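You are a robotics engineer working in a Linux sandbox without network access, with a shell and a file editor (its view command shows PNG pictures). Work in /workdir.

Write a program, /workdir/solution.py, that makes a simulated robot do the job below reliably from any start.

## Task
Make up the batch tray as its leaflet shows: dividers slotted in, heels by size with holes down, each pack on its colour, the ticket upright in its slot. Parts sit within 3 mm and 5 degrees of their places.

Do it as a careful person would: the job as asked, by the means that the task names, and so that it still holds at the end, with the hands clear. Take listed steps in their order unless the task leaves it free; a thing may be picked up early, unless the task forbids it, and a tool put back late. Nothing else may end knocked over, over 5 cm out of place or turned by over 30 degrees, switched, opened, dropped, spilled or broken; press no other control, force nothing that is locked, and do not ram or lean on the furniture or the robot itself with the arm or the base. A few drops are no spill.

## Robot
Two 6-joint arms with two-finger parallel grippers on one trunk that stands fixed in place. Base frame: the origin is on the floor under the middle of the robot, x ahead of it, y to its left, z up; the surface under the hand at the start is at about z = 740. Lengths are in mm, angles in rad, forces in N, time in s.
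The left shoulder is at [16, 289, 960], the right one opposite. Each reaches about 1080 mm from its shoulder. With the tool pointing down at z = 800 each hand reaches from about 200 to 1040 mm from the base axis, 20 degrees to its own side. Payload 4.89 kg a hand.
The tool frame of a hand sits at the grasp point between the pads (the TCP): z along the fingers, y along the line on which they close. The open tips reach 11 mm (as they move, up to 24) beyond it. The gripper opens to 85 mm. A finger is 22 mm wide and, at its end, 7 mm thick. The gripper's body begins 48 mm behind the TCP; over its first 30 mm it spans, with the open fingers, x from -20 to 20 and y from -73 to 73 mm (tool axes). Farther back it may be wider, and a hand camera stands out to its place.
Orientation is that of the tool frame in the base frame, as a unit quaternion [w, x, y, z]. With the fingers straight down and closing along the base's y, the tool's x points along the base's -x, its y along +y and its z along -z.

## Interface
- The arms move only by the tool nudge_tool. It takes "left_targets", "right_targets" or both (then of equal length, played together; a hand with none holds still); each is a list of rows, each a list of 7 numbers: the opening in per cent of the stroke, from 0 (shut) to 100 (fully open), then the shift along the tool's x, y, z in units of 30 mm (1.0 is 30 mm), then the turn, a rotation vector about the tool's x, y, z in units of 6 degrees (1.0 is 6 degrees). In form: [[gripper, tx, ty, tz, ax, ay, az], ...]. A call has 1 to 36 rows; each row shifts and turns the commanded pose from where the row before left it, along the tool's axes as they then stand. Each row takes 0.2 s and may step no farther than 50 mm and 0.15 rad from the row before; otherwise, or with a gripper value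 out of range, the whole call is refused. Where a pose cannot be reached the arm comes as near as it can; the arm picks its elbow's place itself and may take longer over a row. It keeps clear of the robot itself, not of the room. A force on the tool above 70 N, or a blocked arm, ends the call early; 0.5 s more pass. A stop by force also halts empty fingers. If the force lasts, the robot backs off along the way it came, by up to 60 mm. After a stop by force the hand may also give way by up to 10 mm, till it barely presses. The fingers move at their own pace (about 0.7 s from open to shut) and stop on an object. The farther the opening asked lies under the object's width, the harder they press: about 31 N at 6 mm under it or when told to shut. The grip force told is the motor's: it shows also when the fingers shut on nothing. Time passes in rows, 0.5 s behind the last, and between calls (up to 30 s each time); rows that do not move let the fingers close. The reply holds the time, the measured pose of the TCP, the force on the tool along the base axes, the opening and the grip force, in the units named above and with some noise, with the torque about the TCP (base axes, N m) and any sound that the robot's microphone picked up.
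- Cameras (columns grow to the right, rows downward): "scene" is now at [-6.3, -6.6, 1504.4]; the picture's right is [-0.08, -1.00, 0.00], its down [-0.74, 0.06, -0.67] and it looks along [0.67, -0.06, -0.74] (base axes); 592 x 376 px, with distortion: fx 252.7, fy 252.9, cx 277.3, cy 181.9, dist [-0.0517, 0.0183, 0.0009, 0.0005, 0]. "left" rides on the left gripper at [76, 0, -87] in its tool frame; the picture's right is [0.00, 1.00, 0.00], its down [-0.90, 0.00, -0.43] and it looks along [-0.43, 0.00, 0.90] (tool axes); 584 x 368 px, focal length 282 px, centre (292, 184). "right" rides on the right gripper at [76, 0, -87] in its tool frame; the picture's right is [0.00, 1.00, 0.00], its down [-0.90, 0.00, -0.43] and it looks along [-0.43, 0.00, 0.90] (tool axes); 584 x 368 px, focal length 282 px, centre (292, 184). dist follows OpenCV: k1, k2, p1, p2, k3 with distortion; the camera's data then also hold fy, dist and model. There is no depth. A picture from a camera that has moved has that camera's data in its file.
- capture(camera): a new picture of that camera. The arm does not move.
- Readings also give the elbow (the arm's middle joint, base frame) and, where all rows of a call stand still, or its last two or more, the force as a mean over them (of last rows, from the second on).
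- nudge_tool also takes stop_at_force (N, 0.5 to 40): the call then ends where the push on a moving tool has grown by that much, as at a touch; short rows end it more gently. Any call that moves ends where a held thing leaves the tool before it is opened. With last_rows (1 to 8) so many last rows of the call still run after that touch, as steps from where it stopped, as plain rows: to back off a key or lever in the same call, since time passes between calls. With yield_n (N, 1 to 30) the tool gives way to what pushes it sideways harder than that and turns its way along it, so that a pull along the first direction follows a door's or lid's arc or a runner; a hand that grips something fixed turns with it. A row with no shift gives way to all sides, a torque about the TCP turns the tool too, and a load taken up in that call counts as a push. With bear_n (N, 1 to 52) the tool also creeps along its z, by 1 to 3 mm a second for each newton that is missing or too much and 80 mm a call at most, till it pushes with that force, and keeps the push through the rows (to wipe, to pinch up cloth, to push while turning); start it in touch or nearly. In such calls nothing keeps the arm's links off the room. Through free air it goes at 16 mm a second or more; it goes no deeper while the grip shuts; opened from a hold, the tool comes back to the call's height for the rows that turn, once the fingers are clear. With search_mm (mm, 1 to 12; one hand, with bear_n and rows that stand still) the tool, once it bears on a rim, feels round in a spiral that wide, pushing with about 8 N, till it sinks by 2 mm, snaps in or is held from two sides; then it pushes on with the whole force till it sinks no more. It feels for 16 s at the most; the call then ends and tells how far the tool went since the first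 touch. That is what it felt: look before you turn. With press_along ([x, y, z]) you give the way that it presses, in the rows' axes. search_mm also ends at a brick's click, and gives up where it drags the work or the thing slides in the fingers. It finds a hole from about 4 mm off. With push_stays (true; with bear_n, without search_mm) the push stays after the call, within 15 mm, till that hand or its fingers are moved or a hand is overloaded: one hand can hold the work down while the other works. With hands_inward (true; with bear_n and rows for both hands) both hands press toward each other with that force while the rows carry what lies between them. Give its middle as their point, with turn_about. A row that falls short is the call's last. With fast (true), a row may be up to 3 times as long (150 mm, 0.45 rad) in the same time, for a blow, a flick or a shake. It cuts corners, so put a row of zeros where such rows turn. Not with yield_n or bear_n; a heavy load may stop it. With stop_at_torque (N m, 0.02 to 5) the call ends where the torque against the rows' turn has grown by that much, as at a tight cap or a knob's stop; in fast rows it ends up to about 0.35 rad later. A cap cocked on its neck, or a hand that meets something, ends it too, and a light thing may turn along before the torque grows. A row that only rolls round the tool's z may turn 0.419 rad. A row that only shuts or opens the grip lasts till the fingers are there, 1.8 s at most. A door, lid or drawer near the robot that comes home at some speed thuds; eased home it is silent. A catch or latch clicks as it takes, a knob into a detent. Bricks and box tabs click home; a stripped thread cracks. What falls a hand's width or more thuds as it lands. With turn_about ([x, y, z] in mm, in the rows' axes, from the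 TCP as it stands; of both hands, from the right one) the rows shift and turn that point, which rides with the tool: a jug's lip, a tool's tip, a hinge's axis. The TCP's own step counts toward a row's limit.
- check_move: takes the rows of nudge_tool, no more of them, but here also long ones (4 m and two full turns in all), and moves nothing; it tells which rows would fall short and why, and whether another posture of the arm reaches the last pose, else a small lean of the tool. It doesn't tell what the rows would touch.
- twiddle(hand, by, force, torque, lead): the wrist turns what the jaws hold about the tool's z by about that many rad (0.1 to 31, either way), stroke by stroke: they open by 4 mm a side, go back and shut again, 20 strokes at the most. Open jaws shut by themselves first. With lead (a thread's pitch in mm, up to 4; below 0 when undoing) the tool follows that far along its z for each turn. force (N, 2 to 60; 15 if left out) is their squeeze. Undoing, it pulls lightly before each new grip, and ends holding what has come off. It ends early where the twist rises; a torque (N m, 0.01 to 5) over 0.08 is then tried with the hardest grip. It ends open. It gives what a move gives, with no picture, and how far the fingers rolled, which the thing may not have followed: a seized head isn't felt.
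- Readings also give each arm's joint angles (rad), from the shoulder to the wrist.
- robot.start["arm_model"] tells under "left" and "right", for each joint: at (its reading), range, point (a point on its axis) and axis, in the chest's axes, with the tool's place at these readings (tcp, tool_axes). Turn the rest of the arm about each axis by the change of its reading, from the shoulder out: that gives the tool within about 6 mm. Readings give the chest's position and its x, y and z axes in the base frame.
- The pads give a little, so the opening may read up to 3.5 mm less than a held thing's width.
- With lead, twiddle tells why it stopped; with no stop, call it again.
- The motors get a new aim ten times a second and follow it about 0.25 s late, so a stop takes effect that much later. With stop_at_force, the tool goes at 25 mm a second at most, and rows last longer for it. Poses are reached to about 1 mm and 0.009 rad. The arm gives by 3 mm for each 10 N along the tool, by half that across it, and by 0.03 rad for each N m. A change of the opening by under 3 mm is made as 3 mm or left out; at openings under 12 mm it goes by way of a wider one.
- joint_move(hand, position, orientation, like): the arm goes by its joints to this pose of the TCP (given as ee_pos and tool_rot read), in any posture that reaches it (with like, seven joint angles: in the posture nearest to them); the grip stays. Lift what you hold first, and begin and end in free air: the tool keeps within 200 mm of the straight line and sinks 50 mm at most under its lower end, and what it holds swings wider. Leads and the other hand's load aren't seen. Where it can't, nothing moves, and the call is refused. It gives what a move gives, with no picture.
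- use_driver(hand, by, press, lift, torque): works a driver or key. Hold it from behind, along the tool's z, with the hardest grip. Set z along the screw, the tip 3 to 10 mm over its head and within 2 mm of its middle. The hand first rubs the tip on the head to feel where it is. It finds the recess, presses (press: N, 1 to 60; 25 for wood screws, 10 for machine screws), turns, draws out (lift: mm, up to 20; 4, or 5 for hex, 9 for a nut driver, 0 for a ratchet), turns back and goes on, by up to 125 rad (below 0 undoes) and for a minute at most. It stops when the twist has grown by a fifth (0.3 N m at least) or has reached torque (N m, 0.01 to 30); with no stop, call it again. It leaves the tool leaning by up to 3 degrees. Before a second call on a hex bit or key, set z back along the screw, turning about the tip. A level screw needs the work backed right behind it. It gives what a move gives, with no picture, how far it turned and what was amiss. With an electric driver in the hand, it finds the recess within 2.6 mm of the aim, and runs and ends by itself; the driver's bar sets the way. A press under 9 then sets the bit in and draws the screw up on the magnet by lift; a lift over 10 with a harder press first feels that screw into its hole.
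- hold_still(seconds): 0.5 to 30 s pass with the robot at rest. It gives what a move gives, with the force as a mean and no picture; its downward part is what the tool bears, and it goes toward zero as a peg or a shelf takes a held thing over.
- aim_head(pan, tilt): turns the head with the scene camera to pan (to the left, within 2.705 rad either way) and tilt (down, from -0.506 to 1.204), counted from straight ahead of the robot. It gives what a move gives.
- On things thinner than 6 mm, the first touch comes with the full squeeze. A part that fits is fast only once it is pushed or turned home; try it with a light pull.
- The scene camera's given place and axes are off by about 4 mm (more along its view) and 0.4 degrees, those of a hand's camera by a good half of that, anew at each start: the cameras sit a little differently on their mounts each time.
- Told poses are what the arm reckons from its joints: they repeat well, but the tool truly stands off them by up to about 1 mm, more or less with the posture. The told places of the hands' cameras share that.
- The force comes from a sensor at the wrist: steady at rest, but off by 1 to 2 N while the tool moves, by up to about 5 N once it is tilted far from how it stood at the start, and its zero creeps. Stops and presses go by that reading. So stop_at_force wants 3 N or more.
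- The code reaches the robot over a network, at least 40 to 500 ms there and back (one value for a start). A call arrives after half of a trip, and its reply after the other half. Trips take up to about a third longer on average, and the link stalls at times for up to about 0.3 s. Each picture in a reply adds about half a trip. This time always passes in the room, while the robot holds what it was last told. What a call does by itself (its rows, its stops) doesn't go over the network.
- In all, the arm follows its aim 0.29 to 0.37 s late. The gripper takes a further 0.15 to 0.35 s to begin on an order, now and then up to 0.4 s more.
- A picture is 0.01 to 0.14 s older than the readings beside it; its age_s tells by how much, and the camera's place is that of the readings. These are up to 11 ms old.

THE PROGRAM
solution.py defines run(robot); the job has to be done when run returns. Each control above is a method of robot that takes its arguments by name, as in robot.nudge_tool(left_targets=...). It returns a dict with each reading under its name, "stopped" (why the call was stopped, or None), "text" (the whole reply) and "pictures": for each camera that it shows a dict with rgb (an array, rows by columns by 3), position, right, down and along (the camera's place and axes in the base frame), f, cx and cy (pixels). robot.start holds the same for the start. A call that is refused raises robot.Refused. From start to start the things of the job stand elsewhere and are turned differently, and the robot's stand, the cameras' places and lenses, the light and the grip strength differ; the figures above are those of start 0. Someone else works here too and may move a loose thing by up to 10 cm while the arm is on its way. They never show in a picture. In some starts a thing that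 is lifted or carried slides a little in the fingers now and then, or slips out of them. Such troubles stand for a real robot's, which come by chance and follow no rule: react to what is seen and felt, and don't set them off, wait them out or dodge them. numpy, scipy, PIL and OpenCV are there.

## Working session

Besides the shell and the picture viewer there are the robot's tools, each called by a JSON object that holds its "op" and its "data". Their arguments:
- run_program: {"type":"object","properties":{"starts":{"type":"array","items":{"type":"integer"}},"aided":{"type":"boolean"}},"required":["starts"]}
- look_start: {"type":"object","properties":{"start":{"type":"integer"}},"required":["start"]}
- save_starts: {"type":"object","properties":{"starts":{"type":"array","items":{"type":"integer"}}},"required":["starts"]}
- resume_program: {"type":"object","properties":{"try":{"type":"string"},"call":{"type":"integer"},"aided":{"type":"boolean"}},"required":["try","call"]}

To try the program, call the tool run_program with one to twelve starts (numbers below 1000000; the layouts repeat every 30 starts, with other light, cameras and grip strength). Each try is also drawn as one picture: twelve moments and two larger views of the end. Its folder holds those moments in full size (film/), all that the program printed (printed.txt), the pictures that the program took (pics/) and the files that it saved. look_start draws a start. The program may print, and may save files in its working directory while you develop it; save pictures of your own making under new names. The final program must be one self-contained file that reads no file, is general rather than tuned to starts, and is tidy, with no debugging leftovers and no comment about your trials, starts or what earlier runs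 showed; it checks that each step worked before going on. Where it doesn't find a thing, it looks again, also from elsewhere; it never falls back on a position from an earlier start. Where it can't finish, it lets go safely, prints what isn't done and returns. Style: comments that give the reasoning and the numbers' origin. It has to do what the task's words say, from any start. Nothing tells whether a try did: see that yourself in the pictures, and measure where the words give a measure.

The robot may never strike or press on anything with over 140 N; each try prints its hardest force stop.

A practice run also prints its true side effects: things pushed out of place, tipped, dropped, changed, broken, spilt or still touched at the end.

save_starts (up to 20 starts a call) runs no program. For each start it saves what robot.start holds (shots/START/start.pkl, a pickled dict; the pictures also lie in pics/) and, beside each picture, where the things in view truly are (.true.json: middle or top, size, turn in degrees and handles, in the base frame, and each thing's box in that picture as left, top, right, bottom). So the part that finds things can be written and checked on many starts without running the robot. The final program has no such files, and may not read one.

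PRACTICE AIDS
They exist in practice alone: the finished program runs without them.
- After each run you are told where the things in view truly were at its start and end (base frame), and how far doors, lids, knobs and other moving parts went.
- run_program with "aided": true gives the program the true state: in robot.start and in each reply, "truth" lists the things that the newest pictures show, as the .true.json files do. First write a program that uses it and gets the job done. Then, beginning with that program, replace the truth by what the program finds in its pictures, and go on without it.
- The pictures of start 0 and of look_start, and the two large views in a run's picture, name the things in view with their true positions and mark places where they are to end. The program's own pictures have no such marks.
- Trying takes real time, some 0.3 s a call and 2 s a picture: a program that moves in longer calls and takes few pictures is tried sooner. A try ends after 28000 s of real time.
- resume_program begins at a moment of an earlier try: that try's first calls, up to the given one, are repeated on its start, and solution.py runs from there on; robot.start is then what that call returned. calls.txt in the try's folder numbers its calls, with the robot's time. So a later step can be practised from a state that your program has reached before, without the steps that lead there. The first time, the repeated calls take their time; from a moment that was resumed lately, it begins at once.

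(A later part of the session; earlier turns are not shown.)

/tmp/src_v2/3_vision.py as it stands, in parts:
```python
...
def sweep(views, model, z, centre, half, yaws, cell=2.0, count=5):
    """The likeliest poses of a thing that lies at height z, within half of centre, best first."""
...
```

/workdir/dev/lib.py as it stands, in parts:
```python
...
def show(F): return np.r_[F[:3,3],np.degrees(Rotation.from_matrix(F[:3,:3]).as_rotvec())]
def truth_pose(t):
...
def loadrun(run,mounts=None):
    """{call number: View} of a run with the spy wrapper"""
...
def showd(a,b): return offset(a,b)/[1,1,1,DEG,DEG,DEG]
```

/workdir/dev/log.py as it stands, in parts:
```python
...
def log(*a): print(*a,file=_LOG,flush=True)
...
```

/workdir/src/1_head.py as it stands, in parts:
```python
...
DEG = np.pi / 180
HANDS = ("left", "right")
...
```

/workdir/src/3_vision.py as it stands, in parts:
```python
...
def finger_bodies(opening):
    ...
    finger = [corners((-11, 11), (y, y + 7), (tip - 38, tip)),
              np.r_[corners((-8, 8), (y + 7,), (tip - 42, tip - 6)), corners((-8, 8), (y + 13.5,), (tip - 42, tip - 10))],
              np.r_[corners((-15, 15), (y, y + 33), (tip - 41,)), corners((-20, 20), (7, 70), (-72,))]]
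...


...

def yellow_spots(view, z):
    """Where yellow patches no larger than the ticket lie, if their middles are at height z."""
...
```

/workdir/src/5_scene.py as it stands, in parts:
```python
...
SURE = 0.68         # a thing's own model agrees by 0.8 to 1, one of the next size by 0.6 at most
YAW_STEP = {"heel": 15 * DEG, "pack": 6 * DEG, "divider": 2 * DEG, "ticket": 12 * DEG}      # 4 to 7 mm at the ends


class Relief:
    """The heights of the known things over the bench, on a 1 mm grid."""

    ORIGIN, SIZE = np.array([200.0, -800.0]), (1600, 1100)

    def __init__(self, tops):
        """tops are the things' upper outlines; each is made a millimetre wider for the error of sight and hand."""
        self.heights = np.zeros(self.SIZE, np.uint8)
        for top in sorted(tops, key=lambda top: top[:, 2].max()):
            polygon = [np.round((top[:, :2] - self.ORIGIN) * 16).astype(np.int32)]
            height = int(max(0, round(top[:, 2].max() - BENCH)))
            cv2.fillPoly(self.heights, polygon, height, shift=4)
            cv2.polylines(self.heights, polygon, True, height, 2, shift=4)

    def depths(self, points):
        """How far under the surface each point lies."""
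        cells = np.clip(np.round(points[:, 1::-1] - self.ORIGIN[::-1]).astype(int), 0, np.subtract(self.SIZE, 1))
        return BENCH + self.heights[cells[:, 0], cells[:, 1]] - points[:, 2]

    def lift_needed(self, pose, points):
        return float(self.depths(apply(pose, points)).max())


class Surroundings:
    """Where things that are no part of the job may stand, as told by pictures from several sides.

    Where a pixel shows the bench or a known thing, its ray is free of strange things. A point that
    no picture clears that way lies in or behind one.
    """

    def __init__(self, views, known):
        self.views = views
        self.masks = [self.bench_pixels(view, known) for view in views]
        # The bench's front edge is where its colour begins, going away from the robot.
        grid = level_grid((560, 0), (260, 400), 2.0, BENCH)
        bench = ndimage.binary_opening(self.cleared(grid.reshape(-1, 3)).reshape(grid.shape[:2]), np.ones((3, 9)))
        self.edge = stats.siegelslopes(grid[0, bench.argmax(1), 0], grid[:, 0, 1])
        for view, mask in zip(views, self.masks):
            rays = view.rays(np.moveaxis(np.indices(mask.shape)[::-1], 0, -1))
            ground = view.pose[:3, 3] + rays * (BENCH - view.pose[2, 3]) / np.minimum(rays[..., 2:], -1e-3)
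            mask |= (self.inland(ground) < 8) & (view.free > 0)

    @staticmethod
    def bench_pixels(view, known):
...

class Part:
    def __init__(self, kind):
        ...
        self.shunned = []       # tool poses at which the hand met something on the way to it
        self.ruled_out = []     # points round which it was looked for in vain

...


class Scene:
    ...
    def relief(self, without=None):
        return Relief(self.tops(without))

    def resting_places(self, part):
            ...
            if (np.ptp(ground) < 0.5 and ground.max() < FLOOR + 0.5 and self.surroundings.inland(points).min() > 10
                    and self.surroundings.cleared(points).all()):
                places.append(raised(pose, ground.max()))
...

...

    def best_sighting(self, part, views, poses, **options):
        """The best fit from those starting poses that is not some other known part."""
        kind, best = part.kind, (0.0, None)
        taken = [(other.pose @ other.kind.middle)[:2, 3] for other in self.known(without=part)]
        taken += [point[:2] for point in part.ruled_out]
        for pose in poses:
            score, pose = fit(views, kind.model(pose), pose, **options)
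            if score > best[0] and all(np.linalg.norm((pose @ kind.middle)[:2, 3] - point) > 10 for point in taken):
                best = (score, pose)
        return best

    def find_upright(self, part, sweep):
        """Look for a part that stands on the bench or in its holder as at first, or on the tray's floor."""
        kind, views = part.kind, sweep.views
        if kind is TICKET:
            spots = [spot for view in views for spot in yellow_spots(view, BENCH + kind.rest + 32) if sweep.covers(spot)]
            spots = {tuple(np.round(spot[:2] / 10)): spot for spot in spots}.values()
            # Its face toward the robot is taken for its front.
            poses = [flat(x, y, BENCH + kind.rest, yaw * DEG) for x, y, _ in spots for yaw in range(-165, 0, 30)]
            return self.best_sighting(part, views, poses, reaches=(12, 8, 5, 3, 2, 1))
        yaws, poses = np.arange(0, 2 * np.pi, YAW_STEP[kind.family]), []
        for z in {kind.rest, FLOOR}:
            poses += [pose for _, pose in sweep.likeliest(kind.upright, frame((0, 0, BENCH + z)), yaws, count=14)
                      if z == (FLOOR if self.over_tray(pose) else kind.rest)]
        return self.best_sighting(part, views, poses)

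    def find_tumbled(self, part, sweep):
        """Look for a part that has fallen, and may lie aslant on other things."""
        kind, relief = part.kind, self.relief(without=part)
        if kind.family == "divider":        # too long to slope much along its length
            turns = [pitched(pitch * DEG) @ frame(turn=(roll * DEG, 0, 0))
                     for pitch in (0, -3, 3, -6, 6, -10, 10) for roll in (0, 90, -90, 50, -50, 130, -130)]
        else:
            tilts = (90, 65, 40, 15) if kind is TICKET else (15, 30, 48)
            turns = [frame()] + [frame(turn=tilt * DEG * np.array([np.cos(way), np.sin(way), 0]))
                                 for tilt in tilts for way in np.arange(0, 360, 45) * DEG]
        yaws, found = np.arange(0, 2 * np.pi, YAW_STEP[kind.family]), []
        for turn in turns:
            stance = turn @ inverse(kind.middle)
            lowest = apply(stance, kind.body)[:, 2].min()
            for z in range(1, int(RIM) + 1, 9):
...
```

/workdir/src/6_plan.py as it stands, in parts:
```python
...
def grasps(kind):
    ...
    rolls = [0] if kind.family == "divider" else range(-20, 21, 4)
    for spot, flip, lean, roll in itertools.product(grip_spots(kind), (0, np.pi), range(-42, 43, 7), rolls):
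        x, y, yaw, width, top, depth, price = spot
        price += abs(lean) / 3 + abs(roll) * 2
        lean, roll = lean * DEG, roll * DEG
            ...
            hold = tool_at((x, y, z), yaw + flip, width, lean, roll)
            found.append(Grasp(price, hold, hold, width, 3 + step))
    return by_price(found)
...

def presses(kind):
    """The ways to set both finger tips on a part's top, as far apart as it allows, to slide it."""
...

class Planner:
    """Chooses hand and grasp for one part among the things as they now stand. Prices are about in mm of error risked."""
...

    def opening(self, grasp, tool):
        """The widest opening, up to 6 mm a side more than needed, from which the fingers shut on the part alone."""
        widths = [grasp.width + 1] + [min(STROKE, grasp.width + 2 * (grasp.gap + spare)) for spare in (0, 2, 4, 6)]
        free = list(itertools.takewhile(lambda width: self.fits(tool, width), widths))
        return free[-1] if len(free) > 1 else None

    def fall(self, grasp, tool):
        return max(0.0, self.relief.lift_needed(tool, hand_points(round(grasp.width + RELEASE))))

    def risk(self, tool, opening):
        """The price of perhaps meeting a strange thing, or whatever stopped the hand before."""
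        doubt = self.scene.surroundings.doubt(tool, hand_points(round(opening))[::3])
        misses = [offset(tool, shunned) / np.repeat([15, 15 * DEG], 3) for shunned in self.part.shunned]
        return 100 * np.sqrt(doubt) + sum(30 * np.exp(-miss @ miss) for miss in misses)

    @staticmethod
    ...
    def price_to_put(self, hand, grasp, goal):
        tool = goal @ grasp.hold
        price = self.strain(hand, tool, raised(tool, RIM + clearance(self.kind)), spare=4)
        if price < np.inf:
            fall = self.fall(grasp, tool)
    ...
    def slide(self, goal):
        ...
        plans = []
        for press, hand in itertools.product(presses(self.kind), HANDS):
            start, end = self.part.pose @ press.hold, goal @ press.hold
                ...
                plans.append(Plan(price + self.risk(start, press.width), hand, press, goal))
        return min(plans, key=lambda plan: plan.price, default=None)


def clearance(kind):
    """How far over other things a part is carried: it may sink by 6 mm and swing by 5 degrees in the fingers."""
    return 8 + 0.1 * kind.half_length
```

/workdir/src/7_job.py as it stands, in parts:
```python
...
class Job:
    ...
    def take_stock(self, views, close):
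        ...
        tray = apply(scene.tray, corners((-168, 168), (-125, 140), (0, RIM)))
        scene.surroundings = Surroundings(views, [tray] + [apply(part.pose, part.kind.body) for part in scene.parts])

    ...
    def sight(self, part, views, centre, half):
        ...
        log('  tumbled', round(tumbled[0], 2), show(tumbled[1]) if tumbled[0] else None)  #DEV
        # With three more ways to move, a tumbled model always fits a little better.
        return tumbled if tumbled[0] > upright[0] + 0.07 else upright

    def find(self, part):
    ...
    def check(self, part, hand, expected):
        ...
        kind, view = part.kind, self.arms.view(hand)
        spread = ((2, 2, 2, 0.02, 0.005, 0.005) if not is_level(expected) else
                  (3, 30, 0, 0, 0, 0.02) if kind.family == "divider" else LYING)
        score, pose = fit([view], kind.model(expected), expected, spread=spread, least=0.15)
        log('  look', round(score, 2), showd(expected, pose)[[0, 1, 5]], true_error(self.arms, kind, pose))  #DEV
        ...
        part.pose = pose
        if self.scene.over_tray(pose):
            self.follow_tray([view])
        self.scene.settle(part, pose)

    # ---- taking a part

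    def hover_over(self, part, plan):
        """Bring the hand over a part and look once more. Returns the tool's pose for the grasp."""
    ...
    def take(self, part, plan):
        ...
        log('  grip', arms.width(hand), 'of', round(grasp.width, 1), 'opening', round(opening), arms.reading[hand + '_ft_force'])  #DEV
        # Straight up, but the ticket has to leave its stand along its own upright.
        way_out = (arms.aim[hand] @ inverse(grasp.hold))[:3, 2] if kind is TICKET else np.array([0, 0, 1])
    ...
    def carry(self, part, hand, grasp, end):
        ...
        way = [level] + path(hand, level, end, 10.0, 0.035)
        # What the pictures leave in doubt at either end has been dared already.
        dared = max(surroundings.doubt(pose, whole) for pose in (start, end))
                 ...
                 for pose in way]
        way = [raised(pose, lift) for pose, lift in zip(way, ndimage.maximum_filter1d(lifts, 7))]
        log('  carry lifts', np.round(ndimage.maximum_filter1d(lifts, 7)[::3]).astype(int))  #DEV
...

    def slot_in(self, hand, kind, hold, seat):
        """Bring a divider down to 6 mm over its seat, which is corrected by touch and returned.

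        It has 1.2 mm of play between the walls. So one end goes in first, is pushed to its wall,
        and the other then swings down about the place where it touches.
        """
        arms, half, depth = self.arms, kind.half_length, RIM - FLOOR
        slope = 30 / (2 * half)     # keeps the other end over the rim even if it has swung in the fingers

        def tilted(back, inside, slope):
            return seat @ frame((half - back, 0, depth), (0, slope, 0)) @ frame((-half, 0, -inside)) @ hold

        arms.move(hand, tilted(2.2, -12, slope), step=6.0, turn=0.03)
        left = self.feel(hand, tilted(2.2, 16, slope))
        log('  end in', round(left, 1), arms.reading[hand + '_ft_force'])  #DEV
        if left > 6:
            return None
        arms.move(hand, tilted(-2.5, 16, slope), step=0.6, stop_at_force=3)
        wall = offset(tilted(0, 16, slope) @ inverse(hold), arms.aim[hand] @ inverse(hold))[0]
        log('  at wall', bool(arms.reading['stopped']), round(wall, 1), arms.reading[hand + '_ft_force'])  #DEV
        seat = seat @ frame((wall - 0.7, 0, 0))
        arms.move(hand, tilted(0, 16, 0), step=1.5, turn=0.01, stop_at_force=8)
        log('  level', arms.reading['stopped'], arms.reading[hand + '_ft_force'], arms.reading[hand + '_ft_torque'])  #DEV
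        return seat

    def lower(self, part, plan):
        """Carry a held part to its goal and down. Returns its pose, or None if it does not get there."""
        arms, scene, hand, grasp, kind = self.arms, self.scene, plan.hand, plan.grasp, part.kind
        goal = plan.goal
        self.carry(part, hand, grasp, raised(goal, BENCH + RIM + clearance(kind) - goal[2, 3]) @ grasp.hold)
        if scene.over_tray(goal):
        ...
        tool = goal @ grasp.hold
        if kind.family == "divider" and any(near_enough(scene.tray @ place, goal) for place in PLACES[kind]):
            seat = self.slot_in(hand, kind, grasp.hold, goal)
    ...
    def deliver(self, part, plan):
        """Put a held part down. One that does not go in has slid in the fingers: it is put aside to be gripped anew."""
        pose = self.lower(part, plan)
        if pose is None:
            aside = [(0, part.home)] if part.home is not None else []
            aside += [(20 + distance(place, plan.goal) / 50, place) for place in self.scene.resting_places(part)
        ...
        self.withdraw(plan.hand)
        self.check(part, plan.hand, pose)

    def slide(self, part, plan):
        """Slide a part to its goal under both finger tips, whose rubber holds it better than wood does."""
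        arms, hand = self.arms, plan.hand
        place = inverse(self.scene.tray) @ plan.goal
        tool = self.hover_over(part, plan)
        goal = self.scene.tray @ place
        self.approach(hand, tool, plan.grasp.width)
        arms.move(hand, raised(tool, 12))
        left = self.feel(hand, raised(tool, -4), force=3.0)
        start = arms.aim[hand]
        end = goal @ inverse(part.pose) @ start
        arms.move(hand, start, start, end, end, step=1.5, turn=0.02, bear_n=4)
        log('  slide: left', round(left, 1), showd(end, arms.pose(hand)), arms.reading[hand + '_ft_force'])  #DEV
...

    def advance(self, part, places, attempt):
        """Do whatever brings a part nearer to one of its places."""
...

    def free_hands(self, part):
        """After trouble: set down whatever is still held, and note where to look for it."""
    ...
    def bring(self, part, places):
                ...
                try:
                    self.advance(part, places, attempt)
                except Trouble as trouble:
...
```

View /workdir/v/a.png

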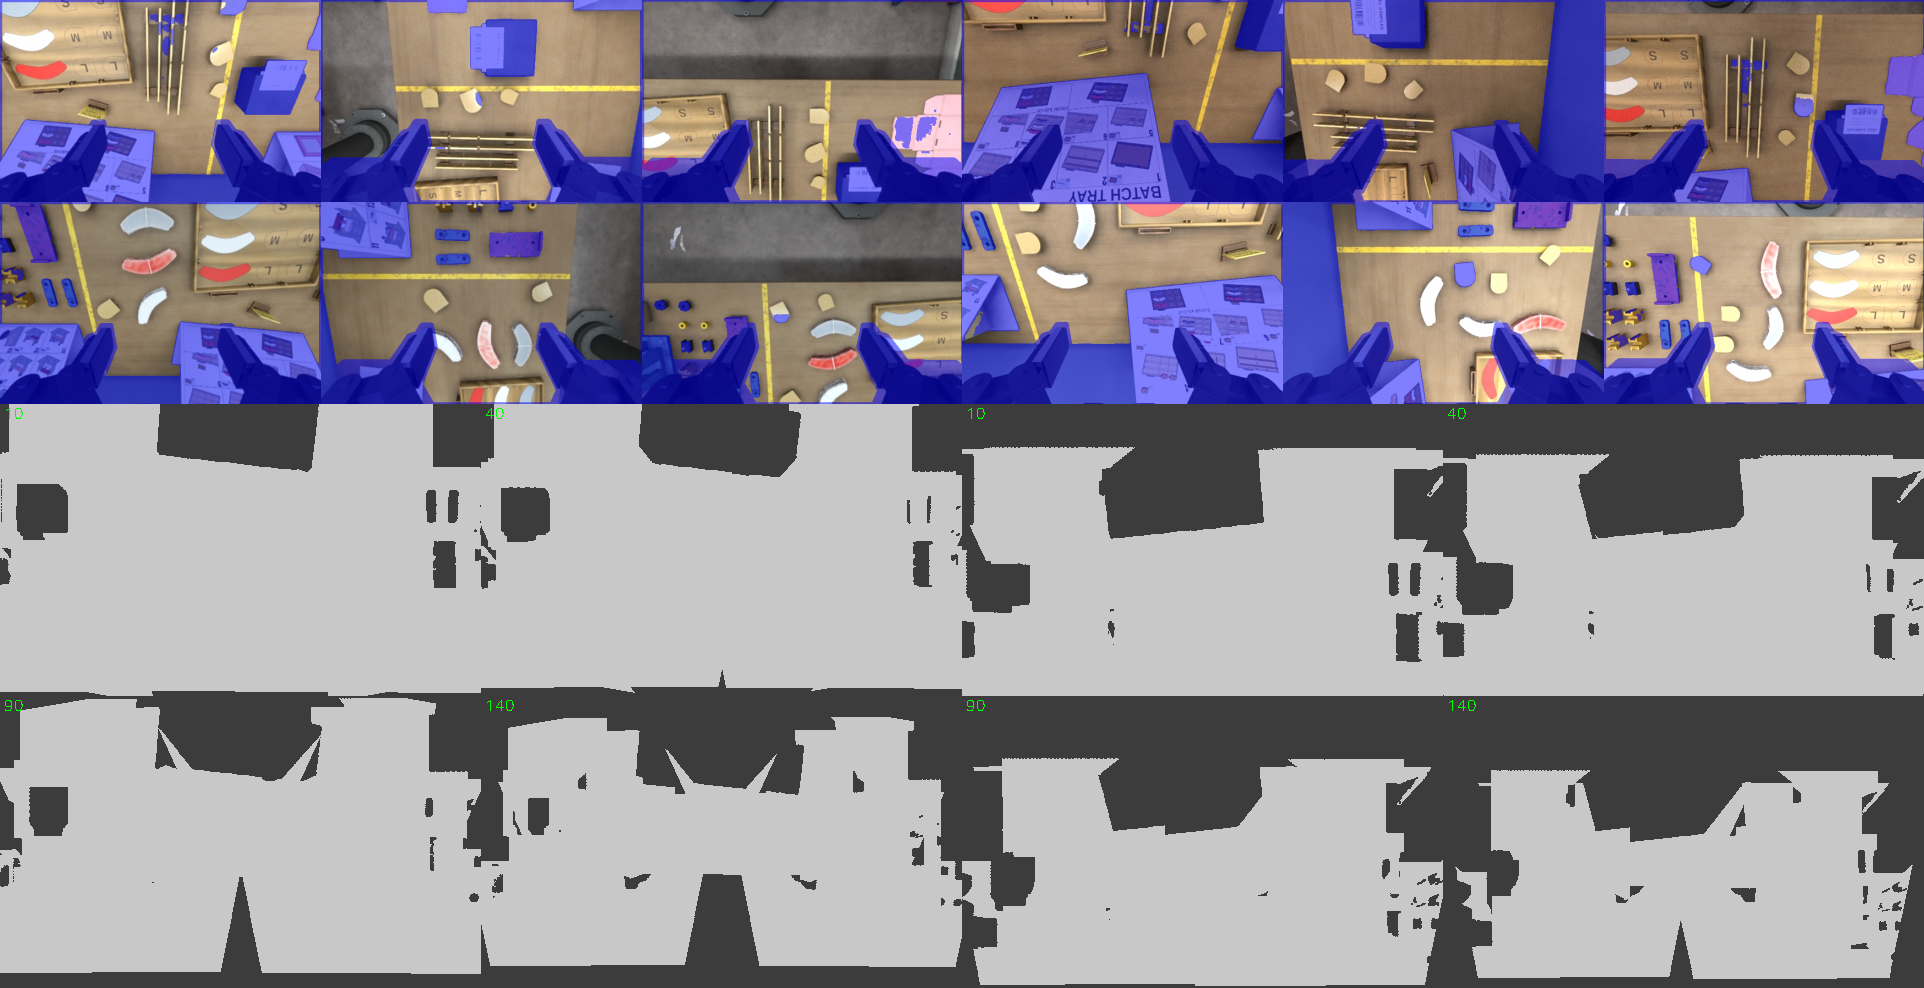

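```bash
cd /workdir; grep -n -A12 "left the tool" runs/013_start37/log.txt | cut -c1-150 | head -16; python3 dev/pic.py v/a.png 1.0 013_start37:-3 013_start37:-2 013_start37:-1 013_start36:305 2>&1 | tail -1; ls runs/013_start36/p3[01]*
```

```text
224:  #236 t=515.7 stopped: stopped in row 8 (left hand): the held thing left the tool; the commanded pose is now the measured one []
225-TROUBLE the part has left the fingers
226-  #238 picture left
227-  #240 picture left
228-  #242 picture left
229-  upright large heel 0.98 [692.08 328.81 740.     0.     0.   -54.63]
230-  found TRUE-est [-0.8 -0.8  0. ] yaw -0.4 tilt 0
231-large heel t=529.9 try 1 at [692.08 328.81 740.     0.     0.   -54.63] off [-315.35   41.11   -6.      0.      0.     33.91]
232-TROUBLE there is no way to take the large heel
233-large heel t=529.9 try 2 at [692.08 328.81 740.     0.     0.   -54.63] off [-315.35   41.11   -6.      0.      0.     33.91]
234-TROUBLE there is no way to take the large heel
235-large heel t=529.9 try 3 at [692.08 328.81 740.     0.     0.   -54.63] off [-315.35   41.11   -6.      0.      0.     33.91]
236-TROUBLE there is no way to take the large heel
KeyError: 305
runs/013_start36/p304.pkl
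runs/013_start36/p313.pkl
runs/013_start36/p315.pkl
runs/013_start36/p317.pkl
```

```bash
cd /workdir; python3 dev/pic.py v/a.png 0.9 013_start37:238 013_start37:240 013_start37:242 013_start36:304 013_start36:313 013_start36:317
```

```text
(no output)
```

View /workdir/v/a.png

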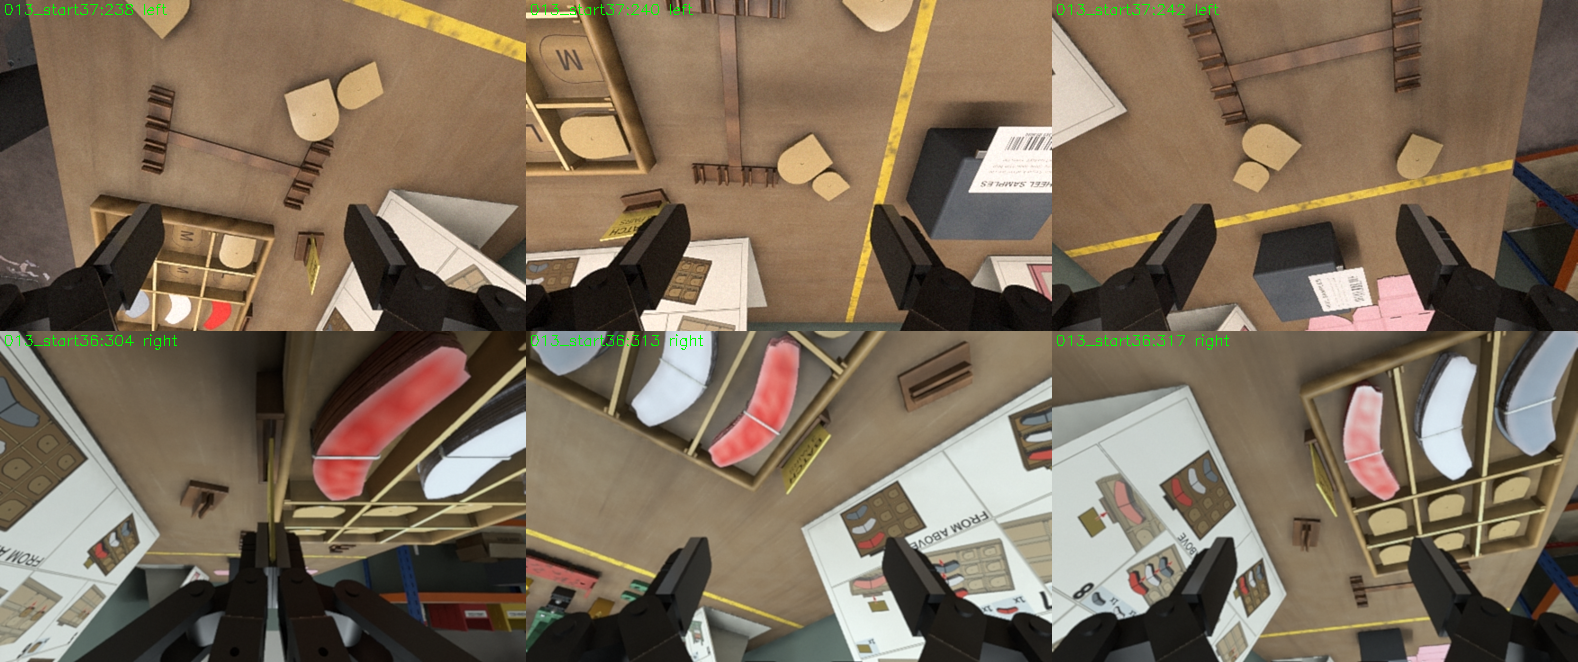

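```bash
cd /workdir; python3 - <<'E'
def sub(p,a,b,n=1):
    s=open(p).read(); assert s.count(a)>=1,(p,a[:60]); open(p,'w').write(s.replace(a,b) if n==0 else s.replace(a,b,n))
def between(p,a,b,new):
    s=open(p).read(); i=s.index(a); j=s.index(b,i) if b else len(s); open(p,'w').write(s[:i]+new+s[j:])
S='src/5_scene.py'; P='src/6_plan.py'; J='src/7_job.py'; V='src/3_vision.py'
between(S,'class Relief:','class Part:','''class Relief:
    """Heights over the bench, on a grid of cell mm."""

    ORIGIN, EXTENT = np.array([200.0, -800.0]), np.array([1100, 1600])

    def __init__(self, cell=1):
        self.cell, self.heights = cell, np.zeros(self.EXTENT[::-1] // cell, np.uint8)

    def draw(self, tops):
        """Add things by their upper outlines, each a millimetre wider for the error of sight and hand."""
        for top in sorted(tops, key=lambda top: top[:, 2].max()):
            polygon = [np.round((top[:, :2] - self.ORIGIN) * 16).astype(np.int32)]
            height = int(max(0, round(top[:, 2].max() - BENCH)))
            cv2.fillPoly(self.heights, polygon, height, shift=4)
            cv2.polylines(self.heights, polygon, True, height, 2, shift=4)
        return self

    def depths(self, points):
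        """How far under the surface each point lies."""
        cells = np.round((points[:, :2] - self.ORIGIN) / self.cell).astype(int)
        column, row = np.clip(cells, 0, self.EXTENT // self.cell - 1).T
        return BENCH + self.heights[row, column] - points[:, 2]

    def lift_needed(self, pose, points):
        return float(self.depths(apply(pose, points)).max())


class Surroundings(Relief):
    """The things that are no part of the job, as far as pictures from several sides can tell.

    Where a pixel shows the bench or a known thing, its whole ray is free of them. What no picture
    clears that way, and has more of the same under it, is taken for solid.
    """

    def __init__(self, views, known):
        super().__init__(cell=4)
        masks = [self.bench_pixels(view, known) for view in views]
        grid = level_grid(self.ORIGIN + (self.EXTENT - self.cell) / 2, (self.EXTENT - self.cell) / 2, self.cell, BENCH)

        def cleared(height):
            return np.any([view.sample(view.project(grid + (0, 0, height))[0], mask) for view, mask in zip(views, masks)], 0)

        # The bench's front edge is where its colour begins, going away from the robot.
        middle = np.abs(grid[:, 0, 1]) < 400
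        bench = ndimage.binary_opening(cleared(0)[middle], np.ones((3, 5)))
        self.edge = stats.siegelslopes(grid[0, bench.argmax(1), 0] - self.cell / 2, grid[middle, 0, 1])
        solid = ndimage.binary_opening(~cleared(4) & (self.inland(grid) > 20))
        for height in range(4, 255, 10):
            # It may overhang by 8 mm for each 10 mm up, as a label does that sticks out of a printer.
            solid = ndimage.binary_dilation(solid, iterations=2, mask=~cleared(height)) & ~cleared(height)
            self.heights[solid] = min(255, height + 8)

    @staticmethod
    def bench_pixels(view, known):
        """Wood, tape and board are about as warm in colour as the bench; steel, plastic and paper are not."""
        usual = np.median(view.colours(level_grid((700, 0), (200, 520), 10, BENCH).reshape(-1, 3)), 0)
        red, green, blue = np.moveaxis(np.log((cv2.GaussianBlur(view.image, (0, 0), 0.8) + 8) / (usual + 8)), 2, 0)
        mask = ((red - blue > -0.2) & (red - green < 0.2)).astype(np.uint8)
        for points in known:
            view.paint(mask, points, 1, margin=4)
        # The drawings on the leaflets have the same colours, but they are islands.
        _, labels, boxes, _ = cv2.connectedComponentsWithStats(cv2.erode(mask & view.free, np.ones((3, 3))))
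        return ((labels > 0) & (boxes[labels, 4] > 5000)).astype(np.uint8)

    def inland(self, points):
        """How far behind the bench's front edge points lie."""
        slope, start = self.edge
        return points[..., 0] - start - slope * points[..., 1]

    def doubt(self, pose, points):
        """The share of the points that may be in a strange thing."""
        points = apply(pose, points)
        return float(np.mean(self.depths(points) > np.maximum(0, BENCH + 1 - points[:, 2])))


''')
sub(S,"return Relief(self.tops(without))","return Relief().draw(self.tops(without))")
sub(S,"and self.surroundings.cleared(points).all()):","and not self.surroundings.doubt(pose, room)):")
between(S,'    def best_sighting(',None,'''    def best_sighting(self, part, views, poses, **options):
        """The best fit from those starting poses that is no other known part and no drawing on a leaflet."""
        kind, best = part.kind, (0.0, None)
        taken = [(other.pose @ other.kind.middle)[:2, 3] for other in self.known(without=part)]
        taken += [point[:2] for point in part.ruled_out]
        for pose in poses:
            score, pose = fit(views, kind.model(pose), pose, least=0.5, **options)
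            if (score > best[0] and all(np.linalg.norm((pose @ kind.middle)[:2, 3] - point) > 10 for point in taken)
                    and not (self.surroundings and self.surroundings.doubt(pose, kind.body) > 0.6)):
                best = (score, pose)
        return best

    def find_upright(self, part, sweep):
        """Look for a part that stands on the bench or in its holder as at first, or on the tray's floor."""
        kind, views = part.kind, sweep.views
        if kind is TICKET:
            spots = [spot for spot in yellow_spots(views, [kind.rest + 32]) if sweep.covers(spot)]
            # Its face toward the robot is taken for its front.
            poses = [flat(x, y, BENCH + kind.rest, yaw * DEG) for x, y, _ in spots for yaw in range(-165, 0, 30)]
            return self.best_sighting(part, views, poses, reaches=(12, 8, 5, 3, 2, 1))
        yaws, poses = np.arange(0, 2 * np.pi, YAW_STEP[kind.family]), []
        for z in {kind.rest, FLOOR}:
            poses += [pose for _, pose in sweep.likeliest(kind.upright, frame((0, 0, BENCH + z)), yaws, count=14)
                      if z == (FLOOR if self.over_tray(pose) else kind.rest)]
        return self.best_sighting(part, views, poses)

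    def find_tumbled(self, part, sweep):
        """Look for a part that has fallen, and may lie aslant on other things."""
        kind, relief, found = part.kind, self.relief(without=part), []
        if kind is TICKET:
            found = yellow_cards(sweep.views, [spot for spot in yellow_spots(sweep.views, range(2, 60, 7)) if sweep.covers(spot)])
        else:
            if kind.family == "divider":        # too long to slope much along its length
                turns = [pitched(pitch * DEG) @ frame(turn=(roll * DEG, 0, 0))
                         for pitch in (0, -3, 3, -6, 6, -10, 10) for roll in (0, 90, -90, 50, -50, 130, -130)]
            else:
                turns = [frame()] + [frame(turn=tilt * DEG * np.array([np.cos(way), np.sin(way), 0]))
                                     for tilt in (15, 30, 48) for way in np.arange(0, 360, 45) * DEG]
            yaws = np.arange(0, 2 * np.pi, YAW_STEP[kind.family])
            for turn, height in itertools.product(turns, range(1, int(RIM) + 1, 9)):
                stance = turn @ inverse(kind.middle)
                stance = raised(stance, BENCH + height - apply(stance, kind.body)[:, 2].min())
                found += sweep.likeliest(kind.model(turn), stance, yaws, count=2, most_points=45)
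        # It can neither be sunk in other things nor float over them.
        poses = []
        for _, pose in sorted(found, key=lambda result: -result[0]):
            depths = relief.depths(apply(pose, kind.body))
            if np.mean(depths > 7) < 0.3 and depths.max() > -9:
                poses.append(pose)
        return self.best_sighting(part, sweep.views, poses[:50], spread=TUMBLED, reaches=(6, 4, 3, 2, 1, 1))
''')
sub(S,', "ticket": 12 * DEG}','}')
between(V,'def yellow_spots(',None,'''def yellowness(view):
    """Green over blue against the bench, which fills most of a picture and so tells the camera's colour cast."""
    red, green, blue = np.moveaxis(view.image + 5, 2, 0)
    ratio = green / blue / np.median((green / blue)[view.free > 0])
    return np.where((green > 0.75 * red) & (view.free > 0), ratio, np.float32(1))


def yellow_spots(views, heights):
    """Where yellow patches no larger than the ticket lie, if their middles are at those heights over the bench."""
    spots = {}
    for view in views:
        yellow = yellowness(view)
        for least in (1.4, 1.7, 2.0):       # how yellow it looks depends on the light
            _, _, boxes, middles = cv2.connectedComponentsWithStats((yellow > least).astype(np.uint8))
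            for (_, _, width, height, area), ray in zip(boxes[1:], view.rays(middles[1:])):
                for z in heights:
                    depth = (BENCH + z - view.pose[2, 3]) / min(ray[2], -1e-3)
                    pixel = depth / view.f
                    if 25 < max(width, height) * pixel < 110 and area * pixel ** 2 > 250:
                        spot = view.pose[:3, 3] + depth * ray
                        spots[tuple(np.round(spot / 7))] = spot
    return list(spots.values())


def yellow_cards(views, spots):
    """For each spot, how the ticket would best lie there to be yellow within its outline and not round it."""
    length, _, height = TICKET_SIZE
    ring = along(np.array([(-1, 0, -1), (1, 0, -1), (1, 0, 1), (-1, 0, 1), (-1, 0, -1)], float), 0.4)[0]
    points = np.r_[ring * (length / 2 - 5, 0, height / 2 - 5), ring * (length / 2 + 5, 0, height / 2 + 5)]
    turns = Rotation.from_euler("ZXY", list(itertools.product(range(0, 360, 15), range(0, 91, 15), range(0, 180, 15))),
                                degrees=True)
    turned = np.einsum("tij,pj->tpi", turns.as_matrix(), points)
    masks, found = [np.clip((yellowness(view) - 1.2) / 0.4, 0, 1) for view in views], []
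    for spot in spots:
        seen = np.mean([view.sample(view.project(turned + spot)[0], mask) for view, mask in zip(views, masks)], 0)
        scores = seen[:, :len(ring)].mean(1) - seen[:, len(ring):].mean(1)
        found += [(scores[k], frame(spot, turns[k].as_rotvec()) @ inverse(TICKET.middle))
                  for k in np.argsort(-scores)[:4] if scores[k] > 0.2]
    return found
''')
# planner
between(P,'    def opening(self','    def fall(','''    def opening(self, grasp, tool):
        """The widest opening, up to 6 mm a side more than needed, from which the fingers shut on the part alone."""
        widths = [grasp.width + 1] + [min(STROKE, grasp.width + 2 * (grasp.gap + spare)) for spare in (0, 2, 4, 6)]
        free = list(itertools.takewhile(lambda width: self.fits(tool, width), widths))[1:]
        return min(free[::-1], key=lambda width: self.doubt(tool, width), default=None)

    def doubt(self, tool, opening):
        return self.scene.surroundings.doubt(tool, hand_points(round(opening))[::2])

''')
between(P,'    def risk(self','    @staticmethod','''    def risk(self, tool, opening):
        """The price of perhaps meeting a strange thing, or whatever stopped the hand before."""
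        misses = [offset(tool, shunned) / np.repeat([15, 15 * DEG], 3) for shunned in self.part.shunned]
        return 200 * np.sqrt(self.doubt(tool, opening)) + sum(30 * np.exp(-miss @ miss) for miss in misses)

''')
sub(P,'''        price = self.strain(hand, tool, raised(tool, RIM + clearance(self.kind)), spare=4)
''','''        # In the tray the goal is still to be corrected by sight and touch, and is reached from over the rim.
        price = (self.strain(hand, tool, raised(tool, RIM + clearance(self.kind)), spare=4)
                 if self.scene.over_tray(goal) else self.strain(hand, tool, hovering(tool)))
''')
sub(P,'''    for spot, flip, lean, roll in itertools.product(grip_spots(kind), (0, np.pi), range(-42, 43, 7), rolls):
        x, y, yaw, width, top, depth, price = spot
''','''    spots = [spot + (3.0,) for spot in grip_spots(kind)]
    if kind.family in ("heel", "pack"):     # for tight places: less deep, and with less room beside the part
        spots += [(*spot[:5], 4, spot[6] + 16, 1.5) for spot in grip_spots(kind)]
    for spot, flip, lean, roll in itertools.product(spots, (0, np.pi), range(-42, 43, 7), rolls):
        x, y, yaw, width, top, depth, price, gap = spot
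''')
sub(P,"found.append(Grasp(price, hold, hold, width, 3 + step))","found.append(Grasp(price, hold, hold, width, gap + step))")
between(P,'def presses(','class Planner:','''def presses(kind, pose):
    """The ways to set the finger tips on a part's top to slide it: far apart if it lies level, or else together."""
    if kind.family == "heel":
        _, width, height = HEEL_SIZE[kind.name]
        top, yaw, opening = frame((0, 0, height), (0, -np.arctan(HEEL_SLOPE), 0)), 0, width - 20
    else:
        top, yaw, opening = frame((0, 3, PACK_HEIGHT)), np.pi / 2, 66
    if not is_level(pose):
        top, opening = inverse(pose) @ flat(*(pose @ top)[:3, 3], yaw_of(pose)), 0
    found = []
    for flip, lean in itertools.product((0, np.pi), range(-42, 43, 7)):
        # A leaning finger touches with one edge of its tip.
        edge = frame((11 * np.sign(lean), 0, 0))
        hold = top @ tool_at((0, 0, 0), yaw + flip, opening, lean * DEG) @ edge
        found.append(Grasp(abs(lean) / 3, hold, hold, opening, 0))
    return by_price(found)


''')
sub(P,"itertools.product(presses(self.kind), HANDS)","itertools.product(presses(self.kind, self.part.pose), HANDS)")
sub(P,'''        return min(plans, key=lambda plan: plan.price, default=None)

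''','''        return min(plans, key=lambda plan: plan.price, default=None)

    def make_room(self):
        """For a part that the fingers cannot get round: the shortest slide to where they can, or None."""
        kind, pose = self.kind, self.part.pose
        x, y, _ = (pose @ kind.middle)[:3, 3]
        lying = flat(x, y, BENCH + FLOOR * self.scene.over_tray(pose), yaw_of(pose))

        def sunk(shift, turn):
            """How much of it would be in other things, if it lay level there."""
            return np.mean(self.relief.depths(apply(frame(shift) @ lying @ flat(0, 0, 0, turn), kind.body)) > 1)

        shifts = [(x, y, 0) for x, y in itertools.product(range(-60, 61, 4), repeat=2)]
        turns = np.array((0, 22, -22, 45, -45) if is_level(pose) else (0,)) * DEG
        moves = by_price((np.hypot(*shift[:2]) + abs(turn) / DEG / 2, np.array(shift), turn)
                         for shift, turn in itertools.product(shifts, turns))
        plain, fallback = [grasp for grasp in grasps(kind) if grasp.price < 17 and grasp.hold[2, 2] < -0.98], None
        for _, shift, turn in moves:
            if sunk(shift, turn) or max(sunk(t * shift, t * turn) for t in (0.25, 0.5, 0.75)) > sunk(0 * shift, 0) + 0.03:
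                continue
            end = frame(shift) @ lying @ flat(0, 0, 0, turn)
            goal = end @ inverse(lying) @ pose
            if self.scene.surroundings.inland(end[:3, 3]) > 30 and any(
                    self.price_to_take(hand, grasp, end) < 30 for grasp in plain for hand in HANDS):
                if plan := self.slide(goal):
                    return plan
            elif not is_level(pose):        # at least it comes to lie level
                fallback = fallback or self.slide(goal)
        return fallback

''')
# job
sub(J,'''        # With three more ways to move, a tumbled model always fits a little better.
        return tumbled if tumbled[0] > upright[0] + 0.07 else upright
''','''        # With three more ways to move, a tumbled model always fits a little better, also to a part that lies level.
        if upright[0] > tumbled[0] - 0.05 or upright[0] > 0.55 and np.abs(
                apply(upright[1], part.kind.body) - apply(tumbled[1], part.kind.body)).max() < 5:
            return max(upright[0], tumbled[0]), upright[1]
        return tumbled
''')
sub(J,'''        spread = ((2, 2, 2, 0.02, 0.005, 0.005) if not is_level(expected) else
                  (3, 30, 0, 0, 0, 0.02) if kind.family == "divider" else LYING)
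''','''        # A plate is seen edge on, and only the rack gives its notches a plain background to tell its place along.
        spread = ((1, 1, 1, 0.02, 0.005, 0.005) if not is_level(expected) else LYING if not kind.faces else
                  (0 if kind is TICKET or self.scene.over_tray(expected) else 2, 30, 0, 0, 0, 0.02))
''')
sub(J,'''        if self.scene.over_tray(pose):
            self.follow_tray([view])
        self.scene.settle(part, pose)
''','''        if self.scene.over_tray(pose):
            before = self.scene.tray
            self.follow_tray([view])
            if kind.faces and is_level(pose):       # its place along is not seen, but it goes with the tray
                pose = pose @ frame(((inverse(pose) @ self.scene.tray @ inverse(before) @ pose)[0, 3], 0, 0))
        self.scene.settle(part, pose)
''')
between(J,'        # What the pictures leave in doubt','        way = [raised(pose, lift)','''        # Whatever the pictures leave in doubt at either end has been dared already.
        dared = max(surroundings.doubt(pose, whole) for pose in (start, end))
        lifts = [max(clearance(part.kind) + relief.lift_needed(pose, whole),
                     next((lift for lift in range(0, 90, 15) if surroundings.doubt(raised(pose, lift), whole) <= dared), 90))
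                 for pose in way]
''')
between(J,'    def slot_in(','    def lower(','''    def slot_in(self, hand, kind, hold, seat):
        """Bring a plate part way into its slot. Returns its seat as corrected by touch, or None if it does not go in.

        It has about a millimetre of play along itself. So one end goes in first, short of its wall, and
        is pushed up to it; the other end then swings down about the place where it touches.
        """
        arms, half, depth = self.arms, kind.half_length, BENCH + RIM - seat[2, 3]
        # A divider's end must stay between its ribs. Its other end stays over the rim even if it has swung in the fingers.
        short, inside, rise = (6.0, 9.0, 14.0) if kind is TICKET else (2.2, 16.0, 30.0)
        slope = rise / (2 * half)

        def tilted(way, back, inside, slope):
            end = frame((way * (half - back), 0, depth), (0, way * slope, 0))
            return seat @ end @ frame((-way * half, 0, -inside)) @ hold

        way = min((1, -1), key=lambda way: Posture(hand, tilted(way, short, -12, slope)).stretch)
        arms.move(hand, tilted(way, short, -12, slope), step=6.0, turn=0.03)
        left = self.feel(hand, tilted(way, short, inside, slope))
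        log('  end in', round(left, 1), arms.reading[hand + '_ft_force'])  #DEV
        if left > 4:
            return None
        arms.move(hand, tilted(way, -short, inside, slope), step=0.6, stop_at_force=3)
        wall = way * offset(tilted(way, 0, inside, slope) @ inverse(hold), arms.aim[hand] @ inverse(hold))[0]
        log('  at wall', bool(arms.reading['stopped']), round(wall, 1), arms.reading[hand + '_ft_force'])  #DEV
        seat = seat @ frame((way * (wall - (2.0 if kind is TICKET else 0.7)), 0, 0))
        arms.move(hand, tilted(way, 0, inside, 0), step=1.5, turn=0.015, stop_at_force=8)
        log('  level', bool(arms.reading['stopped']), arms.reading[hand + '_ft_force'], arms.reading[hand + '_ft_torque'])  #DEV
        return seat

''')
sub(J,'''        if kind.family == "divider" and any(near_enough(scene.tray @ place, goal) for place in PLACES[kind]):''',
'''        if kind.faces and any(near_enough(scene.tray @ place, goal) for place in PLACES[kind]):''')
sub(J,'''        pose = self.lower(part, plan)
        if pose is None:
''','''        pose = first = self.lower(part, plan)
        if pose is None:
''')
sub(J,'''        self.check(part, plan.hand, pose)

    def slide''','''        if first is None:
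            part.lose((pose @ part.kind.middle)[:3, 3])
        else:
            self.check(part, plan.hand, pose)

    def slide''')
sub(J,'''        place = inverse(self.scene.tray) @ plan.goal
        tool = self.hover_over(part, plan)
        goal = self.scene.tray @ place
        self.approach(hand, tool, plan.grasp.width)
        arms.move(hand, raised(tool, 12))
''','''        place = inverse(self.scene.tray) @ plan.goal
        tool = self.hover_over(part, plan)
        goal, part.slides = self.scene.tray @ place, part.slides + 1
        self.approach(hand, tool, plan.grasp.width)
        arms.move(hand, raised(tool, 14))
''')
sub(J,"arms.move(hand, start, start, end, end, step=1.5, turn=0.02, bear_n=4)","arms.move(hand, start, start, end, end, step=2.0, turn=0.03, bear_n=4)")
sub(S,"        self.ruled_out = []","        self.slides = 0         # how often it has been slid since it was last lifted\n        self.ruled_out = []")
sub(J,"        # Straight up, but the ticket","        part.slides = 0\n        # Straight up, but the ticket")
between(J,'    def advance(','    def free_hands(','''    def advance(self, part, places):
        """Do whatever brings a part nearer to one of its places."""
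        kind, planner = part.kind, Planner(self.scene, part)
        goals = [(0, self.scene.tray @ place) for place in places]
        goal = goals[0][1]
        log(f'{kind} t={self.arms.reading["clock"]} at', show(part.pose), 'off', showd(goal, part.pose))  #DEV
        in_its_cell = distance(part.pose, goal) < 25 and abs(wrap(yaw_of(part.pose) - yaw_of(goal))) < 50 * DEG
        slide = planner.slide(goal) if not kind.faces and is_level(part.pose) and in_its_cell else None
        # A slide is the gentler correction; where three have not done it, the part is lifted out again.
        if slide and part.slides < 3:
            return self.slide(part, slide)
        plan = planner.move(goals)
        if not plan or plan.price > 30:
            stopovers = [(price + 10, place) for price, place in planner.stopovers(goals)]
            options = [plan, planner.move(stopovers)]
            if kind.family == "divider" and kind.model(part.pose) is not kind.upright:
                options.append(planner.relay(goals + [(20, part.home)] + stopovers))
            plan = min(filter(None, options), key=lambda plan: plan.price, default=None)
        if not plan:
            slide = slide or (None if kind.faces else planner.make_room())
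            if slide:
                log('  make room', showd(part.pose, slide.goal))  #DEV
                return self.slide(part, slide)
            part.lose((part.pose @ kind.middle)[:3, 3])
            raise Trouble(f"there is no way to take the {kind}")
        log(f'  plan {type(plan).__name__} {plan.hand} price {plan.price:.1f} grasp {plan.grasp.price:.1f} to', show(inverse(self.scene.tray) @ plan.goal)[[0, 1, 2, 5]])  #DEV
        self.take(part, plan)
        if isinstance(plan, Relay):
            self.hand_over(part, plan)
            plan = plan.onward
        self.deliver(part, plan)

''')
sub(J,"self.advance(part, places, attempt)","self.advance(part, places)")
sub(J,'''        scene.surroundings = Surroundings(views, [tray] + [apply(part.pose, part.kind.body) for part in scene.parts])''',
'''        rack = [] if scene.rack is None else [apply(scene.rack, corners((-107, 107), (-55, 55), (0, 15)))]
        scene.surroundings = Surroundings(views, [tray] + rack + [apply(part.pose, part.kind.body) for part in scene.parts])''')
sub(V,"corners((-8, 8), (y + 7,), (tip - 42, tip - 6)), corners((-8, 8), (y + 13.5,), (tip - 42, tip - 10))","corners((-8, 8), (y + 7,), (tip - 42, tip - 5)), corners((-8, 8), (y + 13.5,), (tip - 42, tip - 9))")
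E
cat > t11.py <<'E'
exec(open('dev/lib.py').read())
rows=[]
for r in sys.argv[1:]:
    r=glob.glob('runs/'+r)[0]
    tray,mounts=pickle.load(open(r+'/cal.pickle','rb')); V=list(loadrun(r,mounts).values())
    off=12 if open(r+'/log.txt').read().count('\ntray [')>1 else 0
    views=V[off:off+6]
    TT={(t['name'],tuple(t['centre'])):t for v in views if v.truth for t in v.truth}.values()
    known=[apply(tray,corners((-168,168),(-125,140),(0,RIM)))]+[apply(truth_pose(t),k.body) for k in PACKS+HEELS for t in TT if k.name in t['name'] and k.family in t['name']]
    t0=time.time(); S=Surroundings(views,known); print(S.edge,time.time()-t0)
    rows.append(cv2.resize(cv2.applyColorMap(S.heights.T[::-1,::-1].copy(),cv2.COLORMAP_JET),None,fx=1.6,fy=1.6,interpolation=0))
cv2.imwrite('v/a.png',np.hstack(rows))
E
python3 t11.py 013_start36 013_start37
cat > t12.py <<'E'
exec(open('dev/lib.py').read())
r='runs/013_start36'; tray,mounts=pickle.load(open(r+'/cal.pickle','rb')); V=loadrun(r,mounts)
views=[V[k] for k in (313,315,317)]
t=[t for t in views[0].truth if 'tray' in t['name']][0]
sc=Scene(truth_pose(t)); t0=time.time()
s,p=sc.find_tumbled(sc.parts[-1],Sweep(views,(916,-74),130,80)); print(s,show(p@TICKET.middle),time.time()-t0,[t for t in views[0].truth if 'batch ticket' in t['name']])
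E
python3 t12.py
```

```text
SiegelslopesResult(slope=np.float64(0.0), intercept=np.float64(598.0)) 2.170856237411499
SiegelslopesResult(slope=np.float64(0.0), intercept=np.float64(402.0)) 1.360302448272705
0.8196107803964291 [916.6  -73.61 787.35 -13.33   9.48  94.68] 1.421635389328003 [{'name': 'yellow batch ticket', 'centre': [916.0, -74.0, 787.0], 'size': [66.0, 2.0, 55.0], 'yaw': -85.0, 'tilt': 15, 'foot_top_z': [752.0, 822.0]}]
```

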